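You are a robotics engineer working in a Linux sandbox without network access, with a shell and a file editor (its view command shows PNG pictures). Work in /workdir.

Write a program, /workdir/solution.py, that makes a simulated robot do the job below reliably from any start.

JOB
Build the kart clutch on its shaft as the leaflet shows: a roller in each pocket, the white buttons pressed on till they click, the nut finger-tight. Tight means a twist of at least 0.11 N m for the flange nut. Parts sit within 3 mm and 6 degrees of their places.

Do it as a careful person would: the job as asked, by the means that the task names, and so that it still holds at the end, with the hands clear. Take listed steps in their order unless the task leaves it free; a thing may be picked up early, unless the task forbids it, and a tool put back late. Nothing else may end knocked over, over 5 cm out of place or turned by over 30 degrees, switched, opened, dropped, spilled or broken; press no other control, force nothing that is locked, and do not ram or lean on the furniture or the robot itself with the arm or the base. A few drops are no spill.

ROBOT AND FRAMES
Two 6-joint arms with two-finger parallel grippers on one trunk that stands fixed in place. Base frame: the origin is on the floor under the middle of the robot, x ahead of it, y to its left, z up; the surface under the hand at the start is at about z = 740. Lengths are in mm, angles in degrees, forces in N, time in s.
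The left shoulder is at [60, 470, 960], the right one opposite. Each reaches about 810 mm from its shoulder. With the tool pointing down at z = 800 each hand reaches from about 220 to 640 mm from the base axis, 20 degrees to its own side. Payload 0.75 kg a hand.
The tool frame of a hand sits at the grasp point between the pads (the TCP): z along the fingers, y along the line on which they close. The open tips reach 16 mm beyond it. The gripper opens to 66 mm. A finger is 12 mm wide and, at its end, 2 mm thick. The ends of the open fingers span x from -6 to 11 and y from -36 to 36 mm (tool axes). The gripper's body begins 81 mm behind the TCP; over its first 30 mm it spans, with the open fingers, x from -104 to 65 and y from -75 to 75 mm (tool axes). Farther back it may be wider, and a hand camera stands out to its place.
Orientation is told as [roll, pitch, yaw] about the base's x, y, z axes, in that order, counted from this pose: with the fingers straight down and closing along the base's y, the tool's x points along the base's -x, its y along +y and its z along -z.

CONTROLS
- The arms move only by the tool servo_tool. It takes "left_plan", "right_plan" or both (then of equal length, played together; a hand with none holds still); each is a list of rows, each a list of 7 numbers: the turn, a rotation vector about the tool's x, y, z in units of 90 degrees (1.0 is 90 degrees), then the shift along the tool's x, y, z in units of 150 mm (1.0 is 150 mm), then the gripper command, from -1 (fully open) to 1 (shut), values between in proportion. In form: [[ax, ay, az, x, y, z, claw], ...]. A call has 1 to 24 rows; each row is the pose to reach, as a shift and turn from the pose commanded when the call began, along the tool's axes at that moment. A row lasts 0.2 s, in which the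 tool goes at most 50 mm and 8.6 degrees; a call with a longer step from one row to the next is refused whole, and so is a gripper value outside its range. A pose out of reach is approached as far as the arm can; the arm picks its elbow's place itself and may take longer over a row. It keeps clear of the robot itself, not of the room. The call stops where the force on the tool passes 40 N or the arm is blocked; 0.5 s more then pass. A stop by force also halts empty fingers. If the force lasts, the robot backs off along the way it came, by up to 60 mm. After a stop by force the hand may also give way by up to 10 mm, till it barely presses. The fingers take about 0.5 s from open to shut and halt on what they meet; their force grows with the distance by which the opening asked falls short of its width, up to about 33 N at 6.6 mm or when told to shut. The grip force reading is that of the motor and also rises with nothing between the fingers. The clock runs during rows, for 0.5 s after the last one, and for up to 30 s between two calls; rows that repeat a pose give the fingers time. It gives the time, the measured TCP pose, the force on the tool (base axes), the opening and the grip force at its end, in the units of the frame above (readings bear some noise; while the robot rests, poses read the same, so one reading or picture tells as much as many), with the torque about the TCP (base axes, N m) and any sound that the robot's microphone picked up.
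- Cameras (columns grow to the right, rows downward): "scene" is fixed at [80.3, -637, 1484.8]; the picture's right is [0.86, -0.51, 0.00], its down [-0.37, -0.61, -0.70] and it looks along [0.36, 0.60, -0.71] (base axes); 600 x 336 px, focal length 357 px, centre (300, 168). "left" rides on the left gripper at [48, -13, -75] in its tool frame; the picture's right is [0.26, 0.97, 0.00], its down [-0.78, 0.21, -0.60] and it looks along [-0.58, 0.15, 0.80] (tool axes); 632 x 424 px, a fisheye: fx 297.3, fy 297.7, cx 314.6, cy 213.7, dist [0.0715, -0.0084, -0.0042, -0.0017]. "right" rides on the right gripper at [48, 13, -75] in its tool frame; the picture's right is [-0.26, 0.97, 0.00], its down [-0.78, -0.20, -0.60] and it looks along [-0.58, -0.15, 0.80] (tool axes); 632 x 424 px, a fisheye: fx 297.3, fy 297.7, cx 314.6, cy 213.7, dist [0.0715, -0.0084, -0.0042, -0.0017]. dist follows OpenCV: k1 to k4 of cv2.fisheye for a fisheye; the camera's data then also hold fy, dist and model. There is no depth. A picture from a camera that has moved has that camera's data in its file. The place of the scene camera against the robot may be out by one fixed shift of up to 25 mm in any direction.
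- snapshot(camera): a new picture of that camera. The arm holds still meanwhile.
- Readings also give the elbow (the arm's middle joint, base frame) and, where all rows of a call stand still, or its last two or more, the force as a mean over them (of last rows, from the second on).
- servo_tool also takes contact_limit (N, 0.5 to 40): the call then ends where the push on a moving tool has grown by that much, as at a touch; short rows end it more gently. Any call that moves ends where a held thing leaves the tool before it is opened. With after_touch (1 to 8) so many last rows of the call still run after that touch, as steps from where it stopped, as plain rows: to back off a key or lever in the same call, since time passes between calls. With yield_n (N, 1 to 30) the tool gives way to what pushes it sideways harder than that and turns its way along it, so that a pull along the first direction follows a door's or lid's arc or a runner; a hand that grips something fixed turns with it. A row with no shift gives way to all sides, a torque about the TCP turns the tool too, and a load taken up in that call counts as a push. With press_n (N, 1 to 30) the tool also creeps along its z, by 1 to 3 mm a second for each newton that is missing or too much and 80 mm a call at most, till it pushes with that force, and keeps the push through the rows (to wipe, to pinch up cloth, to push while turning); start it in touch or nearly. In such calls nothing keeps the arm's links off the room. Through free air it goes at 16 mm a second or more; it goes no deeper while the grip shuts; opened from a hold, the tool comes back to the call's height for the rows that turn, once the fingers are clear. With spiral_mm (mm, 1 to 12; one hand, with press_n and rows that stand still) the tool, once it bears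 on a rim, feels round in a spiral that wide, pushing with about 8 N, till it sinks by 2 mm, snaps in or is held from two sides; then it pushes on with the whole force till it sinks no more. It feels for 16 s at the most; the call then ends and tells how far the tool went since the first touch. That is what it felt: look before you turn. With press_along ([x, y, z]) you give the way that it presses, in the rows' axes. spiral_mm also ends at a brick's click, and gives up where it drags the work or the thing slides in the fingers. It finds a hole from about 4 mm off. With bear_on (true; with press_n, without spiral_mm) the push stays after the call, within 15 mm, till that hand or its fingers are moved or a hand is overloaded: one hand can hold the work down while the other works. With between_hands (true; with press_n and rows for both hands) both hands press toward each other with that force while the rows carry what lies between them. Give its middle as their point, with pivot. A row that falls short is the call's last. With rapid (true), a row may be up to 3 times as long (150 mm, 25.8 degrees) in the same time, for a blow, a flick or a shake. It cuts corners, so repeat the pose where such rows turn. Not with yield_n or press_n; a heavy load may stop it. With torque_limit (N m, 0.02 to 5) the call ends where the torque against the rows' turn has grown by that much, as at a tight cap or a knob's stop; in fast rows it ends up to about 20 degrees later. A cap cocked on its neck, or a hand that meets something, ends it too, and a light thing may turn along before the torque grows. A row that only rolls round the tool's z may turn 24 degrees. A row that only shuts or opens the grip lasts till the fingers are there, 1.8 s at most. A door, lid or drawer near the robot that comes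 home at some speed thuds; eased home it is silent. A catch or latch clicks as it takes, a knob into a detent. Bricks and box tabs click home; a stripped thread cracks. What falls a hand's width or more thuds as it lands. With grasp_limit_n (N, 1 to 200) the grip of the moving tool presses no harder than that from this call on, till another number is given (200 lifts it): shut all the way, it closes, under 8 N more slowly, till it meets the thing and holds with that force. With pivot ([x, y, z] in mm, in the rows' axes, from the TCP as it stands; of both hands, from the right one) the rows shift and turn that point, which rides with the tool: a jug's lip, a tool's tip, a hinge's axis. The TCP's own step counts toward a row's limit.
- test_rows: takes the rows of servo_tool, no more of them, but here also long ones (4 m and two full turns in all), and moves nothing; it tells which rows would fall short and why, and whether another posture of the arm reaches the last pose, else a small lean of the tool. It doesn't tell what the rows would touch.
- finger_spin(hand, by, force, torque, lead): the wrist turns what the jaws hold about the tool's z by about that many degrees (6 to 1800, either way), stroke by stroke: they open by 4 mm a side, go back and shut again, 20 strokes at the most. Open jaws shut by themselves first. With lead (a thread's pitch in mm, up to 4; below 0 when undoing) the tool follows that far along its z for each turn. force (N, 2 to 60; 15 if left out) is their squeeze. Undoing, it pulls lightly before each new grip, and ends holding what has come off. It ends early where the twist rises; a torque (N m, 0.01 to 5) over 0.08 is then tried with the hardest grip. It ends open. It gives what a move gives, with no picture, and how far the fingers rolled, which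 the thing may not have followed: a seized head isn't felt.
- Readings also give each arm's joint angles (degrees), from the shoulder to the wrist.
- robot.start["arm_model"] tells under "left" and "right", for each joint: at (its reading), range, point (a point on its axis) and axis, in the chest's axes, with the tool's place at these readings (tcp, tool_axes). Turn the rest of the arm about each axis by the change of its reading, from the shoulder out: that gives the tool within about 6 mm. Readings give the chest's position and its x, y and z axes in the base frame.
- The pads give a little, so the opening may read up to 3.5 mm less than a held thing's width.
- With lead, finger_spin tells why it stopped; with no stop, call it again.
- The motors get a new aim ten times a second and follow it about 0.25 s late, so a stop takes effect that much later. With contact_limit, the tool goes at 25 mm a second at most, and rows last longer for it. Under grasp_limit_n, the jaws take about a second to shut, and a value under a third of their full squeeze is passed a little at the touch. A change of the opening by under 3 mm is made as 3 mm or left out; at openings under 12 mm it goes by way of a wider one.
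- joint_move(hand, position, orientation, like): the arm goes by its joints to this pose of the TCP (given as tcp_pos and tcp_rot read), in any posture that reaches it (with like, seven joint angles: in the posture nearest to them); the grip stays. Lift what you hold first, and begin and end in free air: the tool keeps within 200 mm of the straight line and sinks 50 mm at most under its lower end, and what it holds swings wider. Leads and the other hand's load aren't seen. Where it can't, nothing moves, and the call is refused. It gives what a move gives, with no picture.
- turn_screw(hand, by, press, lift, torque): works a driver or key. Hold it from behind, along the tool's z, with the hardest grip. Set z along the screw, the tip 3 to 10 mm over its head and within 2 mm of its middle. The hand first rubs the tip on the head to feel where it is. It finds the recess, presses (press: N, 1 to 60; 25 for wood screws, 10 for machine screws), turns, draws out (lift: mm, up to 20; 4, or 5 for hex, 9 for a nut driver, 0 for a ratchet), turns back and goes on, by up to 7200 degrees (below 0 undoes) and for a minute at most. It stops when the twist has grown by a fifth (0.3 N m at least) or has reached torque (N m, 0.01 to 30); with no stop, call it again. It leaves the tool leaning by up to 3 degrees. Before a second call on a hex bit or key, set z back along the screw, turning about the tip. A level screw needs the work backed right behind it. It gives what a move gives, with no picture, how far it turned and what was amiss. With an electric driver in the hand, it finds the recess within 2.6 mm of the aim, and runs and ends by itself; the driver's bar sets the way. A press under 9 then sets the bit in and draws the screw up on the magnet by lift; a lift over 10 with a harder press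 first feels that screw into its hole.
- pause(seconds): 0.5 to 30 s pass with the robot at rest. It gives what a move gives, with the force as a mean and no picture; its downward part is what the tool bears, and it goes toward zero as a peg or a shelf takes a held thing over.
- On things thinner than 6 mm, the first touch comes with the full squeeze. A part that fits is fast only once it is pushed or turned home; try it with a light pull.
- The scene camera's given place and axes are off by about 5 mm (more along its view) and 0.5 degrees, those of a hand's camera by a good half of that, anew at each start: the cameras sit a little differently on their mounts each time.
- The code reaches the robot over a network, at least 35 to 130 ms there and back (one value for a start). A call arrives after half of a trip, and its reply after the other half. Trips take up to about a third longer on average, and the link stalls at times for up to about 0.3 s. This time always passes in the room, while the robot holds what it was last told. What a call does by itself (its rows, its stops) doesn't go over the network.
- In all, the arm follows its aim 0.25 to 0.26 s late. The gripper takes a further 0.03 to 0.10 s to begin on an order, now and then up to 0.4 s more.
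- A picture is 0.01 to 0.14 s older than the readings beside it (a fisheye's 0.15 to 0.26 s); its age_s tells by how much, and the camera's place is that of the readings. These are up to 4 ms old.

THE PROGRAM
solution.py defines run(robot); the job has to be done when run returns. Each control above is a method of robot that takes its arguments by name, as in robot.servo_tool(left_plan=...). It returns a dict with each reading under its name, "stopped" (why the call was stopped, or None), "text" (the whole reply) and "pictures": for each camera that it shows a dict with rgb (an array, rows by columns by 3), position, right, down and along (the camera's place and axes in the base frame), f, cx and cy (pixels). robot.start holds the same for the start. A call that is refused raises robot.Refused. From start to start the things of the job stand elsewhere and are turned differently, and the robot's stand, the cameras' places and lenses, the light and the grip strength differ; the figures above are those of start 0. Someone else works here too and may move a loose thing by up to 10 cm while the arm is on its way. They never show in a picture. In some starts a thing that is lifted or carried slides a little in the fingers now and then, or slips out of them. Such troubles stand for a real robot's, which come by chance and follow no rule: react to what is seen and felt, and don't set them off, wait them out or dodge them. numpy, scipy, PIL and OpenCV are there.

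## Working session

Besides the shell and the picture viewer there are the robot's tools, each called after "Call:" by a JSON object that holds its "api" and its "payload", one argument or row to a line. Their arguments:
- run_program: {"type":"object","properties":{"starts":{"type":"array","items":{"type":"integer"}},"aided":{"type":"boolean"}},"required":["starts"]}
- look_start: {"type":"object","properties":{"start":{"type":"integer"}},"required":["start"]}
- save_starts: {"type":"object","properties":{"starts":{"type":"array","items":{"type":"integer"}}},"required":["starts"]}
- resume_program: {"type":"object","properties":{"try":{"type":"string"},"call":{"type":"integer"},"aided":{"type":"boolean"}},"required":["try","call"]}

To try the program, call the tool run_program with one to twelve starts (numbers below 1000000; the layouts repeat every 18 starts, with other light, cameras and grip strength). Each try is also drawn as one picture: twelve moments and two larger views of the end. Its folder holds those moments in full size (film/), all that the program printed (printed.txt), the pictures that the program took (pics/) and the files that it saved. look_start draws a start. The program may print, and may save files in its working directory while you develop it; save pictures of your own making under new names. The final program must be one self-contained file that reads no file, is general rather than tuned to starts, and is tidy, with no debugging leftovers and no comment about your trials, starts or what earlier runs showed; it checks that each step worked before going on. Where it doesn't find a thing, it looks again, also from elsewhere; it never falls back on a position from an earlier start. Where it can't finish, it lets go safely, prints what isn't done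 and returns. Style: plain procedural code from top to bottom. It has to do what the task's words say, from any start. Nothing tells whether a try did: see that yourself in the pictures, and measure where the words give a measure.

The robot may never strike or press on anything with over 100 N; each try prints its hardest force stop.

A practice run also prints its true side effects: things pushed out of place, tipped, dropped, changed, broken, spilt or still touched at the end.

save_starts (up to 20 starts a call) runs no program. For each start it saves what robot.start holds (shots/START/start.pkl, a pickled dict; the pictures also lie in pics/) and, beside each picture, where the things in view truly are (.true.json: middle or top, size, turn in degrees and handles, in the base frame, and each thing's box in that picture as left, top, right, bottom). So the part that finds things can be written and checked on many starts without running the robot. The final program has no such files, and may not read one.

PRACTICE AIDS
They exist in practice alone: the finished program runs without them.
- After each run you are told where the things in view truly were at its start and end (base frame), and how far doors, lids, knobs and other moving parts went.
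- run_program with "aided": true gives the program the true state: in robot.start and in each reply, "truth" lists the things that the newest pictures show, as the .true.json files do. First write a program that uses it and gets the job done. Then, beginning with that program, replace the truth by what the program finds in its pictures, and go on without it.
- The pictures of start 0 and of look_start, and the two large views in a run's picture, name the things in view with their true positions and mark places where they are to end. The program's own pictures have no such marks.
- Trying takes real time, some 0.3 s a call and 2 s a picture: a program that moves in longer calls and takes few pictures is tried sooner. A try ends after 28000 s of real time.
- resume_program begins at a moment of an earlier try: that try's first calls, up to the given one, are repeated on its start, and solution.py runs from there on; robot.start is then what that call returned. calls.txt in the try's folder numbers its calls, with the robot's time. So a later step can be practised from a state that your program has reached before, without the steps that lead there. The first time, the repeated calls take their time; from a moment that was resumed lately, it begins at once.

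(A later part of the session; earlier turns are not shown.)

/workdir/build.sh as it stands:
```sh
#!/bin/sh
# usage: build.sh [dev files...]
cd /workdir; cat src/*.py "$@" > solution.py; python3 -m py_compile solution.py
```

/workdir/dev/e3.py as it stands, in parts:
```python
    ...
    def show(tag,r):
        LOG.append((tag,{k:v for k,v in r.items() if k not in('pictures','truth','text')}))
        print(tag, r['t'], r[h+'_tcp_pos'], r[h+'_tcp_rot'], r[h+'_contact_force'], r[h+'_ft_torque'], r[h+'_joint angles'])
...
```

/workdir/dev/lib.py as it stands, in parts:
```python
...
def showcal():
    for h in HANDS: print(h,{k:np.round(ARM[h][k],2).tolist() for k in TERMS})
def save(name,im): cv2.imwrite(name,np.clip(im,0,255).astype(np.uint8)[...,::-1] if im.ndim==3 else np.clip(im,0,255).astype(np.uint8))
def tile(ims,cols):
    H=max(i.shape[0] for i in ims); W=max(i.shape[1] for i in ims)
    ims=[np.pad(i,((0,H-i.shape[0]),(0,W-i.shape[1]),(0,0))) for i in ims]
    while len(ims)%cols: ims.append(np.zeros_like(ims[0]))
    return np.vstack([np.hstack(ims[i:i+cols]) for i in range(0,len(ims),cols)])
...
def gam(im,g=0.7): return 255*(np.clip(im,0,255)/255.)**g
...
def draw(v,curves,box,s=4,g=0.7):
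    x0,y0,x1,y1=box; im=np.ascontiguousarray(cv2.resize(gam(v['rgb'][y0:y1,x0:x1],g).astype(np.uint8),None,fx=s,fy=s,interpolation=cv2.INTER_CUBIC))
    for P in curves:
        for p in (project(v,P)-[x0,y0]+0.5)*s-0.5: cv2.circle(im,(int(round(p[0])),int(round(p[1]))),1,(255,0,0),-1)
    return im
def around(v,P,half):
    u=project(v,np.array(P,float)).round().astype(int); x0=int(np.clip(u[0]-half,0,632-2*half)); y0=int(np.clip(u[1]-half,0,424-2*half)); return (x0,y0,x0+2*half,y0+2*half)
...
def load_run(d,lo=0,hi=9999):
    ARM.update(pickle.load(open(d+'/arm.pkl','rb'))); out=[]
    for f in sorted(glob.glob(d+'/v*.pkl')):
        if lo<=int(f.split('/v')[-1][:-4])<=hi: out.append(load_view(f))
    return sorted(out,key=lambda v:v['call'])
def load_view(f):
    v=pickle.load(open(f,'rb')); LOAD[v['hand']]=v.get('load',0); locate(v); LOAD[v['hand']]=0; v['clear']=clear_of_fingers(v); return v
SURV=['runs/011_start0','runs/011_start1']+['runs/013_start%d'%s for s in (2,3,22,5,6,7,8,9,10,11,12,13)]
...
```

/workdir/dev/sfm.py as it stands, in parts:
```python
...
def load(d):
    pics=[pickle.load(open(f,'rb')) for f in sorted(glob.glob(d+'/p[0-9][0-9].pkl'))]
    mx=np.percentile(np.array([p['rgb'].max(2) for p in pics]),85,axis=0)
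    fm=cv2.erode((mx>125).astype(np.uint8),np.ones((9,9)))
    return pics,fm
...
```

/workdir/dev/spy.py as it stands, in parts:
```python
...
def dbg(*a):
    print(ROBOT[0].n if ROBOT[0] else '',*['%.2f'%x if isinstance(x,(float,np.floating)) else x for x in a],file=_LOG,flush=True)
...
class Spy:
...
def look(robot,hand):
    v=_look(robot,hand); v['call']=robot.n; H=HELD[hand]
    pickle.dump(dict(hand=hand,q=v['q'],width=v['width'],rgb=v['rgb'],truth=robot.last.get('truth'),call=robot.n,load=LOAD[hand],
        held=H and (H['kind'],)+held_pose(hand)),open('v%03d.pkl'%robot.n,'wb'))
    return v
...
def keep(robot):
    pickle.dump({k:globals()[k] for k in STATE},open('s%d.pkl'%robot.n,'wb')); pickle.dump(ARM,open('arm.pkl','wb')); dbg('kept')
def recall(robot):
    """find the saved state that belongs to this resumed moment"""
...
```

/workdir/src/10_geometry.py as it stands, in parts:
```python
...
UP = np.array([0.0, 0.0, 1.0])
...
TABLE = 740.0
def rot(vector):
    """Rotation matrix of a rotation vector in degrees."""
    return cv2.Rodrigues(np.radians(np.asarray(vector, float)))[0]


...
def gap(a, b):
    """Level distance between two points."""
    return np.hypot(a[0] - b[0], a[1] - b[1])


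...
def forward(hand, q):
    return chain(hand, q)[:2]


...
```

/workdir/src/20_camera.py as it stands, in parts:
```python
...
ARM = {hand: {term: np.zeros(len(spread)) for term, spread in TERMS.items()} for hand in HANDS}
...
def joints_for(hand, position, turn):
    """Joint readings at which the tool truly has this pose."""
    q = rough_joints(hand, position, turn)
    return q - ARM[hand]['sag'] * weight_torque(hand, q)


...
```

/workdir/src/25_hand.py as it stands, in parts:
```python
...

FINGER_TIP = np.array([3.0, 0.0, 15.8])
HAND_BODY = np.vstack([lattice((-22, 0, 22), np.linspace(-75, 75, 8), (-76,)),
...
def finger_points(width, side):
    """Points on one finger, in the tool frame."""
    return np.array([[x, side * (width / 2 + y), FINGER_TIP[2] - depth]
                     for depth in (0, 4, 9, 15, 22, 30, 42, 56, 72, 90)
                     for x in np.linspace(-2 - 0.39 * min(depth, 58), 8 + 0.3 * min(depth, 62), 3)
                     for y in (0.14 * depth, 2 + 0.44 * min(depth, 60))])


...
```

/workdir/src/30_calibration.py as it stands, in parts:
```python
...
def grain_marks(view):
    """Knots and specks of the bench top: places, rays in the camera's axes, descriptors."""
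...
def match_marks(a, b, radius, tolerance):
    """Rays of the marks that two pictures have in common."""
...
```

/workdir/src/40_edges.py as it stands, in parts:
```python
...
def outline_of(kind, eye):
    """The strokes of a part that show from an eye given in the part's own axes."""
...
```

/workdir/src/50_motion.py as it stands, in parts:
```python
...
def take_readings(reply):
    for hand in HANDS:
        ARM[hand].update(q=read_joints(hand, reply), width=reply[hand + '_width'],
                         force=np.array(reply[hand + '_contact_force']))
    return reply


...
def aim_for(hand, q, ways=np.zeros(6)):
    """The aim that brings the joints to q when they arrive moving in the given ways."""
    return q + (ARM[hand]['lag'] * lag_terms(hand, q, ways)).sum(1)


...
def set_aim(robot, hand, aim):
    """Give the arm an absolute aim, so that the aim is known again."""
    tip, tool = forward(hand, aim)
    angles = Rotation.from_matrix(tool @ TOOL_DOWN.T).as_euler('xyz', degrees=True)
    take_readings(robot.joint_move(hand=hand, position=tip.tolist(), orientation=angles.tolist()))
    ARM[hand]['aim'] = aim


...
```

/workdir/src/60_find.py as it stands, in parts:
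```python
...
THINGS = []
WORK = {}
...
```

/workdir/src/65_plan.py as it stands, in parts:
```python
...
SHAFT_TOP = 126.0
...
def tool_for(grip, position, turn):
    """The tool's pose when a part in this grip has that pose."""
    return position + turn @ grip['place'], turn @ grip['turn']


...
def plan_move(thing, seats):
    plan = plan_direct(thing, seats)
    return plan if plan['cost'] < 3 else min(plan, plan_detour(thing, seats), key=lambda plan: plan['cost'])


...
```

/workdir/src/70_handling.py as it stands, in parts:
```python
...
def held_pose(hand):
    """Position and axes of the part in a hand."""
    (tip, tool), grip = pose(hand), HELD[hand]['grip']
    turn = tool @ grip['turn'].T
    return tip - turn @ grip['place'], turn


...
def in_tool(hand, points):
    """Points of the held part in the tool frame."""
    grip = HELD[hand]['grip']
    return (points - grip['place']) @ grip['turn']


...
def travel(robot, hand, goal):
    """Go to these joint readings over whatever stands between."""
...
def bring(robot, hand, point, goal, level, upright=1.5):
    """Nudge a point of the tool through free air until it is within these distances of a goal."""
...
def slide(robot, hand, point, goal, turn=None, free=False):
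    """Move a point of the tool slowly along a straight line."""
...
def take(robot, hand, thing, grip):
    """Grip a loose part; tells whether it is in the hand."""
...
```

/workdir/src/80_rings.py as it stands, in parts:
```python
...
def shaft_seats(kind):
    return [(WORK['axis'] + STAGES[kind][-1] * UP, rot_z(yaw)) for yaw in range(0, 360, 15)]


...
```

```bash
cd /workdir && cat runs/015_start0/dbg.txt | cut -c1-150; grep -h "==\|hover\|gripped\|in hand\|!!\|put down" runs/015_start5/dbg.txt runs/015_start6/dbg.txt | cut -c1-120
```

```text
60 kept
60 == spacer left 0.78 True -75/35 60
64 sight spacer [2.3 2.7 0. ] 0.00 0.66
65 bring 0 [ 0.2  0.5 -0.5]
66 down [ 0.7 -0.4  0.2]
67 gripped [ 1.6 -0.1 -0. ] 30.40
69 in hand [0.7 0.6 0. ] 0.65
70 hover [ 1.4 -0.5  2.5]
72 regrip [-0.1  0.   0.1] -0.83 0.64 0.64
72   axis by shaft [-1.   3.6] 0.42
72   axis by collar [ 2.7 -5. ] 0.49
75 bring 3 [-0.1 -0.1 -1. ]
76 sink 118.00 [-0.5  0.1 -2.1] [ 0.5 -1.2  1.2]
77 sink 105.00 [-0.8  0.7 -4.8] [-1.1  0.6  7.6]
78 sink 92.00 [ -1.    1.9 -15.4] [-3.8  5.8 13. ]
86   axis by shaft [0.1 1.1] 0.38
86   axis by collar [ 2.2 -5. ] 0.57
86   axis by spacer [ 1.9 -2.6] 0.31
86 kept
86 == fixed sheave right 0.46 True 75/10 86
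92 sight fixed sheave [1.6 0.4 0. ] 0.00 0.58
93 bring 0 [ 0.1  0.7 -1.3]
94 down [ 2.9 -0.1  1.6]
96 gripped [-1.5 -2.5 -0.4] 23.80
98 in hand [1.1 0.3 0. ] 0.50
99 hover [-1.6  1.8  3.2]
101 regrip [-0.2  0.1 -1.4] -1.39 0.53 0.49
101   axis by shaft [ 1.4 -2.3] 0.00
101   axis by collar [ 1.4 -2.3] 0.00
101   axis by spacer [ 1.4 -2.3] 0.00
102 bring 1 [-0.5 -0.1  2.9]
103 sink 118.00 [ 3.7 -0.1  2.5] [ 1.1 -0.6 -1.6]
104 sink 105.00 [1.  1.4 0.4] [1.  2.1 0.1]
105 sink 92.00 [1.  0.9 0.1] [ 2.   1.3 -1.1]
106 sink 79.00 [1.  1.1 0.7] [ 1.5  2.6 -0.3]
107 sink 66.00 [0.8 0.8 0.9] [-1.  -1.5 -0.3]
108 sink 53.00 [ 0.5  0.5 -1. ] [ 1.9  2.  -0.2]
109 sink 40.00 [ 0.3  0.5 -0.5] [2.5 2.4 0. ]
110 sink 35 [ 0.3 -0.1 -4.3] [-0.8 -3.3  3.1]
118   axis by shaft [0.5 0. ] 0.49
118   axis by collar [5.  2.4] 0.19
118   axis by fixed sheave [ 0.5 -0.4] 0.48
118   axis by spacer [5. 5.] 0.22
118 kept
118 == idler left 1.13 True -90/35 118
123 sight idler [-0.1  3.7  0. ] 0.00 0.60
125 bring 1 [-0.3  0.4  0.2]
126 down [-0.8 -0.4 -1.3]
128 gripped [ 0.5 -0.3 -0.7] 33.30
130 in hand [-1.1 -0.2  0. ] 0.47
131 hover [ 1.9 -1.4  1.5]
133 regrip [-0.5  0.1  1.6] 0.71 0.59 0.53
133   axis by shaft [-0.6  3.9] 0.59
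133   axis by collar [ 4. -5.] 0.35
133   axis by fixed sheave [0.4 0.3] 0.41
133   axis by spacer [ 3.6 -5. ] 0.21
134 bring 1 [-0.3  0.5 -2.7]
135 sink 118.00 [-0.5 -0.6  1.1] [ 1.4 -1.1  1.2]
136 sink 105.00 [ 1.2 -0.9  3.5] [-0.5  1.1  0.2]
137 sink 92.00 [ 0.2 -0.3 -4.5] [-8.1  8.3  4.6]
138 sink 79.00 [  0.2  -0.7 -10.9] [-5.6 10.2 14. ]
146   axis by shaft [-1.3  4.2] 0.47
146   axis by collar [-0.8 -4.9] 0.16
146   axis by fixed sheave [0.9 0.2] 0.44
146   axis by idler [0.1 1.3] 0.40
146   axis by spacer [ 2.4 -4.9] 0.18
146 kept
146 == sliding sheave left 1.12 True -101/35 146
149 sight sliding sheave [0.7 4.  0. ] 0.85 0.50
151 bring 1 [1.1 0.1 0.9]
152 down [-0.1 -0.3  0.7]
153 gripped [-0.2 -0.3  0.6] 32.30
155 in hand [-1.8  0.6  0. ] 0.41
157 hover [ 0.4  0.4 -0.2]
159 regrip [-1.4  0.   3.2] 0.26 0.48 0.39
159   axis by shaft [ 1.4 -2.3] 0.00
159   axis by collar [ 1.4 -2.3] 0.00
159   axis by fixed sheave [ 2.4 -0.6] 0.06
159   axis by idler [ 1.4 -2.3] 0.00
159   axis by spacer [ 1.4 -2.3] 0.00
160 bring 1 [0.3 0.5 1.8]
161 sink 118.00 [-1.4 -2.7  5.7] [ 0.  -1.4 -0.9]
162 sink 105.00 [ 0.1 -2.1  4.2] [-2.7  5.9 -2.8]
163 sink 92.00 [-0.6 -0.3  1.1] [-3.8  3.8  0. ]
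164 sink 79.00 [ 0.5 -1.2  2.2] [-0.2 -0.4  0.8]
165 sink 66.00 [-0.9 -0.5  0.7] [-2.7  5.2 -0.3]
166 sink 61 [-1.  -0.3 -4.1] [-1.8  4.1  8.8]
174   axis by shaft [-1.1  1.5] 0.46
174   axis by collar [-3.7 -5. ] 0.27
174   axis by sliding sheave [-1.1  1.7] 0.45
174   axis by fixed sheave [1.6 5. ] 0.31
174   axis by idler [-0.6  3.7] 0.18
174   axis by spacer [-3.1 -4.8] 0.24
174 kept
60 == spacer right 0.47 True 15/28 60
68 gripped [ 0.4 -1.4 -0.2] 30.60
70 in hand [0.8 0.5 0. ] 0.69
72 hover [-1.8  0.4  1.8]
92 == fixed sheave right 0.46 True 59/10 92
99 gripped [-0.4  0.3 -0.1] 23.00
101 in hand [-0.6  0.9  0. ] 0.48
102 hover [1.5 2.5 7.6]
121 == idler right 1.38 True 45/28 121
127 gripped [0.7 0.9 0.8] 32.40
129 in hand [-0.8  0.7  0. ] 0.58
130 hover [-0.6 -0.3  0.6]
144 == sliding sheave left 1.90 False 33/0 144
152 gripped [-0.5  0.5 -0. ] 33.10
154 in hand [-0.8  0.4  0. ] 0.57
156 put down [ 1.9 -1.9 -0.5]
158 == sliding sheave right 0.40 True 0/0 158
167 gripped [-0.6 -0.7  0.5] 33.10
169 in hand [-0.3  0.7  0. ] 0.57
170 hover [-1.3  1.9  1.7]
60 == spacer left 0.47 True -120/28 60
71 gripped [ 0.5  0.4 -0.7] 30.10
73 in hand [-0.5  0.4  0. ] 0.56
74 hover [ 2.4 -1.6  1.3]
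95 == fixed sheave left 0.47 True -120/10 95
102 gripped [-2.6  1.  -0.3] 23.20
104 in hand [-0.9  0.6  0. ] 0.49
106 hover [-0.4  1.1 -0.8]
125 == idler left 0.46 True 90/-10 125
133 gripped [ 1.  -1.2  0.4] 32.60
135 in hand [0.3 0.6 0. ] 0.55
136 hover [-1.9  0.8  2.4]
155 == sliding sheave left 0.46 True -78/10 155
164 gripped [ 0.6  0.4 -0.3] 32.20
166 in hand [-0.8  0.5  0. ] 0.44
168 hover [ 2.1 -2.3  3.4]
```

```bash
cd /workdir && cat > dev/tcal.py <<'E'
exec(open('/workdir/dev/lib.py').read())
from scipy.optimize import least_squares
def pnp(v,marks,S):
    """camera correction of view v against the survey's marks"""
    m=grain_marks(v)
    if m is None: return None
    R=[];P=[]
    for s,b in zip(S,marks):
        c=match_marks(m,b,12,1.5) if b else None
        if c: w=c[1]@s['axes'].T; P.append(s['eye']+w*((TABLE-s['eye'][2])/w[:,2])[:,None]); R.append(c[0])
    if not R: return None
    R=np.vstack(R);P=np.vstack(P)
    def f(x):
        D=rot(x[3:]); w=R@(D@v['axes']).T; e=v['tip']+x[:3]+D@(v['eye']-v['tip']); return (e+w*((TABLE-e[2])/w[:,2])[:,None]-P)[:,:2].ravel()
    r=least_squares(f,np.zeros(6),loss='soft_l1',f_scale=0.5); return r.x,len(R),np.median(abs(r.fun)),np.sqrt(np.diag(np.linalg.inv(r.jac.T@r.jac)))[:3]*0.5
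if __name__=='__main__':
  for d in sys.argv[1:]:
    V=load_run(d); S=V[:16]; marks=[grain_marks(v) for v in S]; showcal()
    for v in V[16:]:
        r=pnp(v,marks,S)
        if r and r[1]>40: print(v['call'],v['hand'][0],v['tip'].round(),'lean %d'%np.degrees(np.arccos(-v['tool'][2,2])),*r[:2],'%.2f'%r[2],r[3])
E
python3 dev/tcal.py runs/015_start0 runs/015_start6
```

```text
left {'offset': [0.43, 1.99, 0.43, -4.25, -2.09, -3.1], 'sag': [0.0, -0.04, -0.17, 0.12, -0.0, 0.0], 'base_shift': [-0.33, 3.75, 3.79], 'base_turn': [-0.21, -1.07, 0.07], 'mount_shift': [1.06, 3.02, -1.35], 'mount_turn': [-0.06, -0.01, -0.06]}
right {'offset': [-0.74, 0.17, 0.26, 0.03, 1.23, -1.01], 'sag': [0.0, -0.0, 0.01, -0.11, -0.07, 0.0], 'base_shift': [0.33, -3.75, 0.69], 'base_turn': [0.13, -0.11, -0.12], 'mount_shift': [2.56, 1.33, -7.89], 'mount_turn': [0.07, -0.4, -0.02]}
64 l [566. 220. 802.] lean 35 [-2.01 -2.01  0.28  0.28  0.41 -0.29] 42 0.38 [0.35 0.36 0.14]
72 l [442. -64. 891.] lean 34 [-0.36  0.39 -0.65 -0.35 -0.2  -0.29] 189 0.44 [0.25 0.36 0.17]
80 l [444. -65. 866.] lean 35 [ 0.25 -3.64  1.72  0.47  0.49  0.4 ] 170 0.46 [0.24 0.44 0.22]
86 l [441. -45. 904.] lean 35 [ 0.65 -1.2   0.05  0.08  0.16 -0.08] 243 0.48 [0.27 0.32 0.18]
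101 r [448. -67. 922.] lean 10 [-0.43  0.48 -0.2  -0.06 -0.01 -0.01] 249 0.39 [0.23 0.12 0.09]
112 r [445. -66. 831.] lean 11 [ 0.19 -0.26 -0.61 -0.04  0.03 -0.03] 79 0.35 [0.27 0.4  0.11]
118 r [439. -73. 875.] lean 11 [ 0.02  0.07 -0.76  0.05  0.01 -0.01] 174 0.37 [0.22 0.15 0.1 ]
133 l [442. -64. 894.] lean 34 [ 0.44 -0.67  0.61 -0.12  0.24 -0.08] 167 0.36 [0.25 0.39 0.22]
140 l [444. -64. 851.] lean 35 [ 0.34 -0.04  0.05 -0.21  0.04 -0.43] 139 0.36 [0.23 0.29 0.15]
146 l [441. -43. 885.] lean 35 [-0.16 -1.06  0.5   0.05  0.14 -0.1 ] 208 0.42 [0.27 0.37 0.27]
159 l [441. -66. 912.] lean 34 [-0.32  0.12 -1.62 -0.03 -0.11 -0.11] 61 0.32 [0.47 0.48 1.35]
174 l [428. -52. 885.] lean 35 [-0.73 -2.12  2.97  0.35  0.42  0.03] 158 0.35 [0.25 0.4  0.53]
left {'offset': [0.64, 0.34, 0.38, -1.0, 1.77, 0.56], 'sag': [0.0, -0.01, -0.06, -0.01, -0.05, 0.0], 'base_shift': [0.07, 2.63, 1.29], 'base_turn': [-0.18, -0.11, 0.1], 'mount_shift': [-0.63, 2.34, 5.12], 'mount_turn': [-0.04, -0.1, -0.01]}
right {'offset': [-0.56, 0.17, -0.39, 3.3, 0.03, -1.63], 'sag': [0.0, 0.01, 0.06, -0.09, 0.01, 0.0], 'base_shift': [-0.07, -2.63, 0.05], 'base_turn': [0.3, -0.21, -0.09], 'mount_shift': [-0.85, -0.68, 1.39], 'mount_turn': [-0.16, -0.06, -0.01]}
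76 l [439.  47. 893.] lean 28 [-0.39 -0.1   0.09 -0.1  -0.1   0.07] 119 0.30 [0.35 0.18 0.17]
95 l [447.  62. 830.] lean 27 [-1.02 -1.22  0.4   0.31 -0.5   0.33] 64 0.35 [0.94 0.47 0.18]
98 l [412. 244. 838.] lean 10 [-0.5  -0.02 -0.09 -0.24 -0.08  0.04] 108 0.36 [0.23 0.22 0.14]
108 l [443.  41. 926.] lean 9 [ 0.12 -0.72  0.24  0.17  0.12  0.07] 139 0.40 [0.31 0.25 0.16]
119 l [442.  43. 832.] lean 9 [-0.38 -0.89  0.16  0.15  0.06  0.05] 42 0.36 [0.64 0.65 1.2 ]
125 l [440.  44. 885.] lean 8 [-0.79 -0.24 -1.12 -0.01 -0.39  0.02] 185 0.34 [0.26 0.25 0.24]
129 l [519. 166. 809.] lean 10 [ 1.01 -0.55 -0.14  0.03  0.02  0.05] 132 0.37 [0.15 0.14 0.17]
138 l [444.  49. 890.] lean 10 [ 0.24 -0.21  0.29 -0.04  0.01 -0.01] 185 0.32 [0.18 0.11 0.11]
149 l [442.  49. 811.] lean 10 [ 1.21 -0.07 -0.11 -0.01  0.11 -0.01] 54 0.33 [0.24 0.32 0.19]
155 l [441.  55. 857.] lean 10 [ 0.76 -0.16  0.1   0.01  0.06  0.03] 199 0.32 [0.13 0.1  0.09]
159 l [526. 413. 826.] lean 10 [-0.34 -0.52  0.49  0.01 -0.11 -0.  ] 216 0.30 [0.12 0.13 0.06]
179 l [444.  40. 864.] lean 11 [-2.59  0.06 -2.56  0.12 -0.91 -0.21] 85 0.39 [0.37 0.37 0.18]
185 l [439.  42. 911.] lean 11 [ 0.7   0.04 -0.25 -0.05  0.06  0.  ] 252 0.43 [0.16 0.16 0.12]
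```

```bash
cd /workdir && cat > /tmp/t.py <<'E'
exec(open('/workdir/dev/lib.py').read())
ims=[]
for d in SURV[:4]:
    V=load_run(d)
    for v in (V[2],V[10]):
        print(d,v['hand'],ARM[v['hand']]['mount_shift'],v['width'])
        for s in (-1,1):
            P=np.array([[x,0.6+s*(v['width']/2+y),15.8] for x in (-2,8) for y in (0,2)]); P=v['tip']+P@v['tool'].T
            ims.append(draw(v,[P],around(v,P.mean(0),22),4,0.6))
V=load_run('runs/015_start0'); S=pickle.load(open('runs/015_start0/s60.pkl','rb')); A=S['WORK']['axis']; print(A)
im2=[]
for c in (72,133,86,118):
    v=[v for v in V if v['call']==c][0]
    o=np.vstack([outline_of(k,v['eye']-A)[:,0] for k in ('shaft',)])+A
    im2.append(draw(v,[o],around(v,A+115*UP,58),3))
a=tile(ims,8); b=tile(im2,4); save('/tmp/a.png',tile([a,b],1)[:a.shape[0]+b.shape[0]+4])
E
python3 /tmp/t.py
```

```text
runs/011_start0 left [ 0.92  3.31 -2.69] 66.0
runs/011_start0 right [ 1.92  1.37 -7.14] 66.0
runs/011_start1 left [-1.2   3.19  1.62] 66.1
runs/011_start1 right [-1.57  1.94 -3.11] 66.1
runs/013_start2 left [ 3.33 -1.16 -2.62] 66.0
runs/013_start2 right [ 0.07 -1.89  1.86] 66.0
runs/013_start3 left [ 2.01  0.28 -6.6 ] 65.9
runs/013_start3 right [-2.72  1.74 -1.73] 65.9
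[444.97 -68.37 740.  ]
```

View /tmp/a.png

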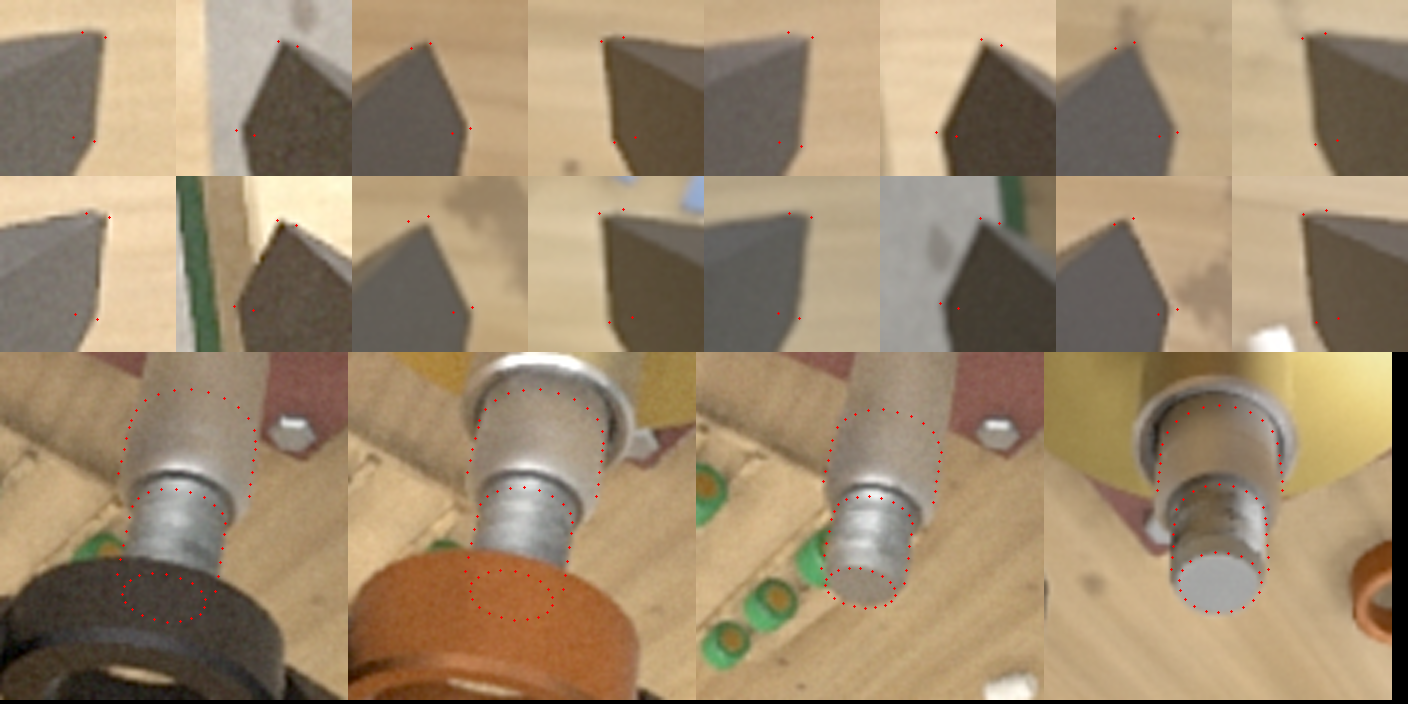

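```bash
cd /workdir && cat > dev/show.py <<'E'
# usage: show.py run_dir call... ; crops round the held part (or tips) with its modelled outline
exec(open('/workdir/dev/lib.py').read())
d=sys.argv[1]; ARM.update(pickle.load(open(d+'/arm.pkl','rb'))); ims=[]
half=int(os.environ.get('H',80)) if (os:=__import__('os')) else 0
for c in sys.argv[2:]:
    v=load_view(d+'/v%03d.pkl'%int(c)); C=[]; P=v['tip']+v['tool']@FINGER_TIP
    if v.get('held'):
        k,p,R=v['held']; C=[outline_of(k,(v['eye']-p)@R)[:,0]@R.T+p]
        T=[t for t in v['truth'] or [] if gap(t['centre'],p)<20 and abs(t['centre'][2]-p[2])<35]; print(c,k,p,[(t['name'],t['centre'],t['tilt']) for t in T])
    im=draw(v,C,around(v,P,half),max(1,round(300/2/half))) if half else gam(v['rgb']).astype(np.uint8)
    ims.append(im)
save('/tmp/a.png',tile(ims,4 if half else 2))
E
python3 dev/show.py runs/015_start0 69 72 80 130 133 140 155 168; grep -h "sink" runs/015_start5/dbg.txt runs/015_start6/dbg.txt | awk '{printf "%s:%s ", $3, $0 ~ /sink/ ? substr($0,index($0,"["),index($0,"]")-index($0,"[")+1) : ""} END {print ""}' | tr -s ' ' | sed 's/\.00//g; s/118:/\n118:/g'
```

```text
72 spacer [443.76 -68.34 871.72] [('shaft spacer', [444.0, -61.0, 877.0], 0)]
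80 spacer [445.82 -69.79 846.88] [('shaft spacer', [446.0, -62.0, 853.0], 11)]
133 idler [443.04 -67.53 872.72] [('idler bushing', [445.0, -63.0, 879.0], 1)]
140 idler [444.66 -67.41 829.85] [('fixed sheave', [446.0, -61.0, 809.0], 0), ('idler bushing', [446.0, -61.0, 836.0], 14)]
168 sliding sheave [446.   -67.94 805.03] [('fixed sheave', [446.0, -61.0, 809.0], 0), ('idler bushing', [445.0, -61.0, 799.0], 0), ('sliding sheave', [446.0, -61.0, 822.0], 0)]

118:[ 0.4 0.2 -1.3] 105:[ 0.7 -0.1 -1.3] 92:[ 0.9 -0.1 -0.8] 79:[ 1.2 0.1 -0.8] 66:[ 0.9 -0. -0.4] 53:[1.3 0.2 0.7] 40:[ 1.1 -0.8 -1.1] 27:[ 0.8 -0.4 -2.4] 25:[ 0.8 -0.5 -4.5] 
118:[ 0.8 -1.1 -0.5] 105:[ 0.6 -0.4 -2.1] 92:[ 0.7 -1. -2. ] 79:[ 0.7 -0.5 -1.1] 66:[ 0.7 -0.5 -0.9] 53:[ 0.7 -0.6 -2.9] 40:[ 0.8 -0.1 -1.9] 35:[ 0.7 -0.9 -5.4] 
118:[ 0.3 -0.9 -0. ] 105:[-0.4 -0.6 0.6] 92:[-1.9 -1.9 -5.2] 79:[ -2.6 -2.8 -17.9] 
118:[0.2 1. 1.4] 105:[-0.2 -0.5 0.6] 92:[ 0.6 -0.6 1.4] 79:[-0.1 0.4 0.6] 66:[ 1. 0.4 -0.4] 61:[ 0.1 -0.1 -5.4] 
118:[ 0.7 -0.6 1.3] 105:[ 0.1 -1.7 1. ] 92:[ 0. -1.5 1. ] 79:[ 0.3 -1.5 1.1] 66:[-0.4 -1.1 -1.2] 53:[ 0.1 -1.6 0.9] 40:[-0.5 -1.2 -0. ] 27:[-0.5 -1.1 -3.5] 25:[-0.7 -1.1 -5.5] 
118:[ 1.5 -1.5 3.8] 105:[ 1.8 -2.2 5.2] 92:[ 0.8 -0.5 2.1] 79:[ 1.5 -1.6 2.8] 66:[ 0.9 -0.8 2. ] 53:[ 0.5 -1.4 3.2] 40:[ 0.7 -1.2 -0.4] 35:[ 0.3 -0.7 -5.2] 
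118:[ 2.5 -1.9 1.3] 105:[ 1.2 -0.4 -1.1] 92:[ 1.2 -1. -0. ] 79:[ 0.9 -0.7 -0.6] 66:[ 1.5 -1.2 0.3] 53:[ 1.3 -0.6 -1.5] 47:[ 0.2 0.5 -4.9] 
118:[-0. 0.3 0. ] 105:[-0.3 0.3 0.1] 92:[-1.7 2.7 -5.7] 79:[-1.6 1.7 -4.1] 66:[ -2.2 2.3 -16.8] 
```

View /tmp/a.png

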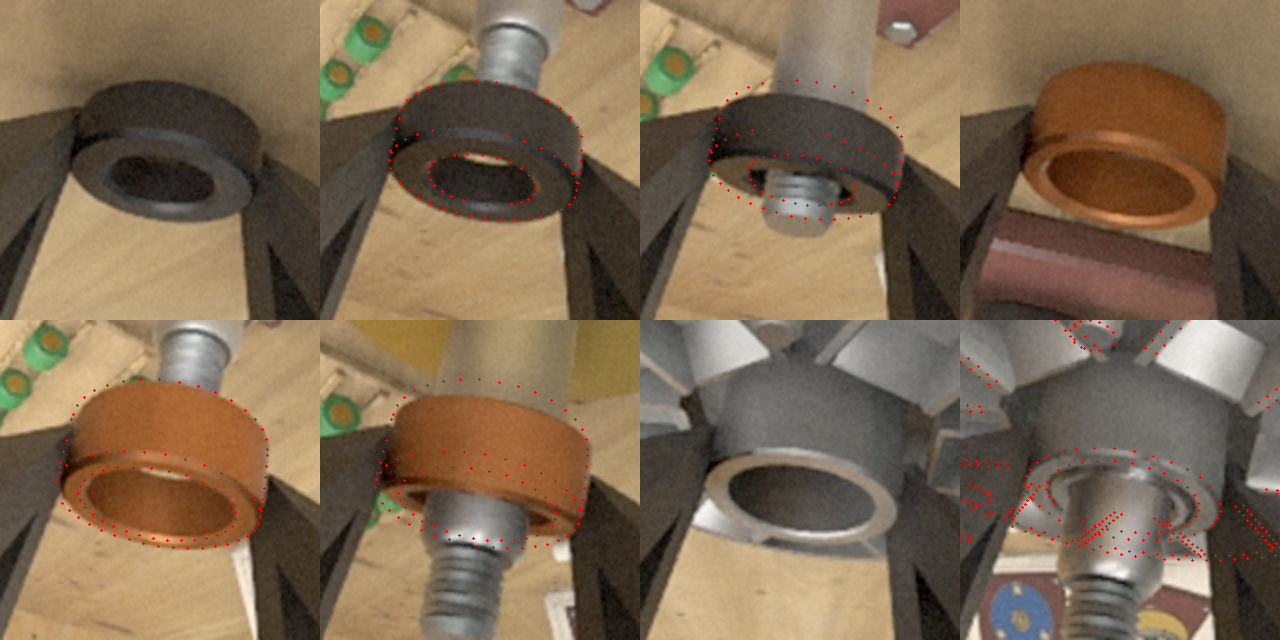

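```bash
cd /workdir
sed -i 's/FINGER_TIP = np.array(\[3.0, 0.0, 15.8\])/FINGER_TIP = np.array([3.0, 0.6, 15.8])/; s/\[\[x, side \* (width \/ 2 + y), FINGER_TIP\[2\] - depth\]/[[x, FINGER_TIP[1] + side * (width \/ 2 + y), FINGER_TIP[2] - depth]/' src/25_hand.py
cat > dev/x5.py <<'E'
RESUME=('015',118)
def run(robot):
    robot=Spy(robot,RESUME[1]); recall(robot)
    thing=next(t for t in THINGS if t['kind']=='idler'); plan=plan_move(thing,shaft_seats('idler')); hand=plan['hand']
    take(robot,hand,thing,plan['grip']); axis=WORK['axis']; seat=plan['goal']
    place, tool = tool_for(thing['grip'], axis + (SHAFT_TOP + 8) * UP, seat[1])
    travel(robot, hand, joints_for(hand, place, tool)); foot=in_tool(hand,np.zeros(3))
    slide(robot,hand,foot,axis+105*UP,tool)
    for off in ([2.5,0,0],[0,2.5,0],[0,-2.5,0]):
        bring(robot,hand,foot,axis+102*UP+off,0.8,2); aim=ARM[hand]['aim']; t0=robot.last['t']
        r=take_readings(robot.servo_tool(**{hand+'_plan':[[0,0,0,0,0,0,1.0]]*6},press_n=6,spiral_mm=4,press_along=(-UP@forward(hand,aim)[1]).tolist()))
        dbg('spiral',r['t']-t0,r['stopped'],[l for l in r['text'].split('\n') if not l.startswith(('left_','right_','t:','chest'))],set(r)-set(robot.start),held_pose(hand)[0]-axis,ARM[hand]['force'])
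        q=ARM[hand]['q']; r=take_readings(robot.servo_tool(**{hand+'_plan':[[0,0,0,0,0,0,1.0]]*3})); dbg('still',held_pose(hand)[0]-axis,ARM[hand]['force'])
        look(robot,hand)
        t0=r['t']; set_aim(robot,hand,aim_for(hand,ARM[hand]['q'])); dbg('resync',robot.last['t']-t0,held_pose(hand)[0]-axis,ARM[hand]['force'])
        slide(robot,hand,foot,axis+104*UP,tool,False)
E
./build.sh dev/spy.py dev/x5.py
```

```text
(no output)
```

Call:
{"api": "resume_program", "payload": {
  "try": "015_start0",
  "call": 118,
  "aided": true
}}

```text
start 0: the program ran to its end; ended at 414 s after 52 calls; force stops 2, the hardest at 48 N; side effects: cl bush is still touched; picture: runs/016_start0/film.png
truly, at the start (base frame, mm): shaft spacer middle [565.0, 206.0, 745.0], turned 155.0 degrees; fixed sheave middle [253.0, -58.0, 769.0], turned -47.0 degrees; idler bushing middle [452.0, 67.0, 747.0], turned -117.0 degrees; sliding sheave middle [469.0, 318.0, 756.0], turned -55.0 degrees; roller weight middle [433.0, -200.0, 757.0], turned -7.0 degrees; roller weight middle [427.0, -241.0, 757.0], turned -7.0 degrees; roller weight middle [422.0, -283.0, 757.0], turned -7.0 degrees; roller weight middle [482.0, -206.0, 757.0], turned -7.0 degrees; roller weight middle [477.0, -248.0, 757.0], turned -7.0 degrees; roller weight middle [472.0, -289.0, 757.0], turned -7.0 degrees; ramp plate middle [237.0, -206.0, 748.0], turned 169.0 degrees; thick washer middle [446.0, -411.0, 742.0], turned 103.0 degrees; slide button middle [593.0, -258.0, 746.0], turned 70.0 degrees; slide button middle [585.0, -22.0, 746.0], turned 57.0 degrees; slide button middle [316.0, -399.0, 746.0], turned -26.0 degrees; flange nut middle [590.0, -80.0, 747.0], turned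 -24.0 degrees
truly, at the end (base frame, mm): fixed sheave middle [445.0, -59.0, 809.0], turned -47.0 degrees; idler bushing middle [446.0, -57.0, 849.0], turned -88.0 degrees; sliding sheave middle [469.0, 318.0, 756.0], turned -55.0 degrees; roller weight middle [433.0, -200.0, 757.0], turned -7.0 degrees; roller weight middle [427.0, -241.0, 757.0], turned -7.0 degrees; roller weight middle [422.0, -283.0, 757.0], turned -7.0 degrees; roller weight middle [482.0, -206.0, 757.0], turned -7.0 degrees; roller weight middle [477.0, -248.0, 757.0], turned -7.0 degrees; roller weight middle [472.0, -289.0, 757.0], turned -7.0 degrees; ramp plate middle [237.0, -206.0, 748.0], turned 169.0 degrees; thick washer middle [446.0, -411.0, 742.0], turned 103.0 degrees; slide button middle [593.0, -258.0, 746.0], turned 70.0 degrees; slide button middle [585.0, -22.0, 746.0], turned 57.0 degrees; slide button middle [316.0, -399.0, 746.0], turned -26.0 degrees; flange nut middle [590.0, -80.0, 747.0], turned -24.0 degrees; roller rest middle [453.0, -245.0, 746.0], turned -97.0 degrees
```

```bash
cd /workdir && cat runs/016_start0/dbg.txt | cut -c1-520
```

```text
118 recalled 0.33
123 sight idler [0.5 3.1 0. ] 0.00 0.62
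127 bring 3 [0.8 0.  0.8]
128 down [ 0.8 -0.7 -2.1]
131 gripped [-0.9 -0.6 -1.1] 32.30
133 in hand [-0.9 -0.5  0. ] 0.56
142 bring 6 [ 1.7 -1.6  3.8]
143   !! servo_tool stopped in row 6 (left hand): it sank and bears again, or is held from two sides; the commanded pose is now the measured one left joints allow a turn about the tool's z of: [120.0, -220.0] | the left tool went since the first touch: [-2.1, 2.6, -45.9] | stopped in row 6 (left hand): it sank and bears again, or is held from two sides; the commanded pose is now the measured one
143 spiral 16.50 stopped in row 6 (left hand): it sank and bears again, or is held from two sides; the commanded pose is now the measured one ["left joints allow a turn about the tool's z of: [120.0, -220.0]", 'the left tool went since the first touch: [-2.1, 2.6, -45.9]', 'stopped in row 6 (left hand): it sank and bears again, or is held from two sides; the commanded pose is now the measured one'] {"left joints allow a turn about the tool's z of", 'right_mean force', 'stopped in row 6 (left hand)', 'the left tool 
144 still [ 0.4  3.2 52.3] [-1.   1.8  0.2]
145   !! servo_tool stopped in row 3 (left hand): the force on the tool passed its limit at 48 N (the readings are from after the stop); the commanded pose is now the measured one left joints allow a turn about the tool's z of: [120.0, -230.0] | stops so far: 1, the hardest at 48 N | stopped in row 3 (left hand): the force on the tool passed its limit at 48 N (the readings are from after the stop); the commanded pose is now the measured one
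147 resync 2.10 [ 1.  -1.5 49.3] [ 1.1 -1.3 -0.4]
152 bring 3 [ 0.3  0.1 -0. ]
153 spiral 18.50 None ["left joints allow a turn about the tool's z of: [130.0, -210.0]", 'the left tool went since the first touch: [-1.0, 0.7, -0.1]', 'stops so far: 1, the hardest at 48 N'] {"left joints allow a turn about the tool's z of", 'right_mean force', 'stops so far', 'the left tool went since the first touch', 'left_mean force'} [ 2.6 -0.8 95.3] [ 2.1 -2.5  9.1]
154 still [ 2.7 -0.8 95.3] [ 1.5 -2.7  8.1]
157 resync 1.80 [ 4.1 -2.5 95. ] [ 0.  -0.6  2.3]
163 bring 5 [-0.8 -0.1 -1.2]
164   !! servo_tool stopped in row 6 (left hand): it sank and bears again, or is held from two sides; the commanded pose is now the measured one left joints allow a turn about the tool's z of: [130.0, -220.0] | the left tool went since the first touch: [-2.4, 3.3, -44.0] | stops so far: 1, the hardest at 48 N | stopped in row 6 (left hand): it sank and bears again, or is held from two sides; the commanded pose is now the measured one
164 spiral 11.10 stopped in row 6 (left hand): it sank and bears again, or is held from two sides; the commanded pose is now the measured one ["left joints allow a turn about the tool's z of: [130.0, -220.0]", 'the left tool went since the first touch: [-2.4, 3.3, -44.0]', 'stops so far: 1, the hardest at 48 N', 'stopped in row 6 (left hand): it sank and bears again, or is held from two sides; the commanded pose is now the measured one'] {"left joints allow a turn about the tool's z of", 'right_mean force', 'stoppe
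165 still [-0.2 -0.  50. ] [-1.3  3.6  1.1]
166   !! servo_tool stopped in row 3 (left hand): the force on the tool passed its limit at 46 N (the readings are from after the stop); the commanded pose is now the measured one left joints allow a turn about the tool's z of: [130.0, -220.0] | stops so far: 2, the hardest at 48 N | stopped in row 3 (left hand): the force on the tool passed its limit at 46 N (the readings are from after the stop); the commanded pose is now the measured one
168 resync 1.90 [ 0.9 -1.1 49.4] [-2.   1.6 -0.3]
```

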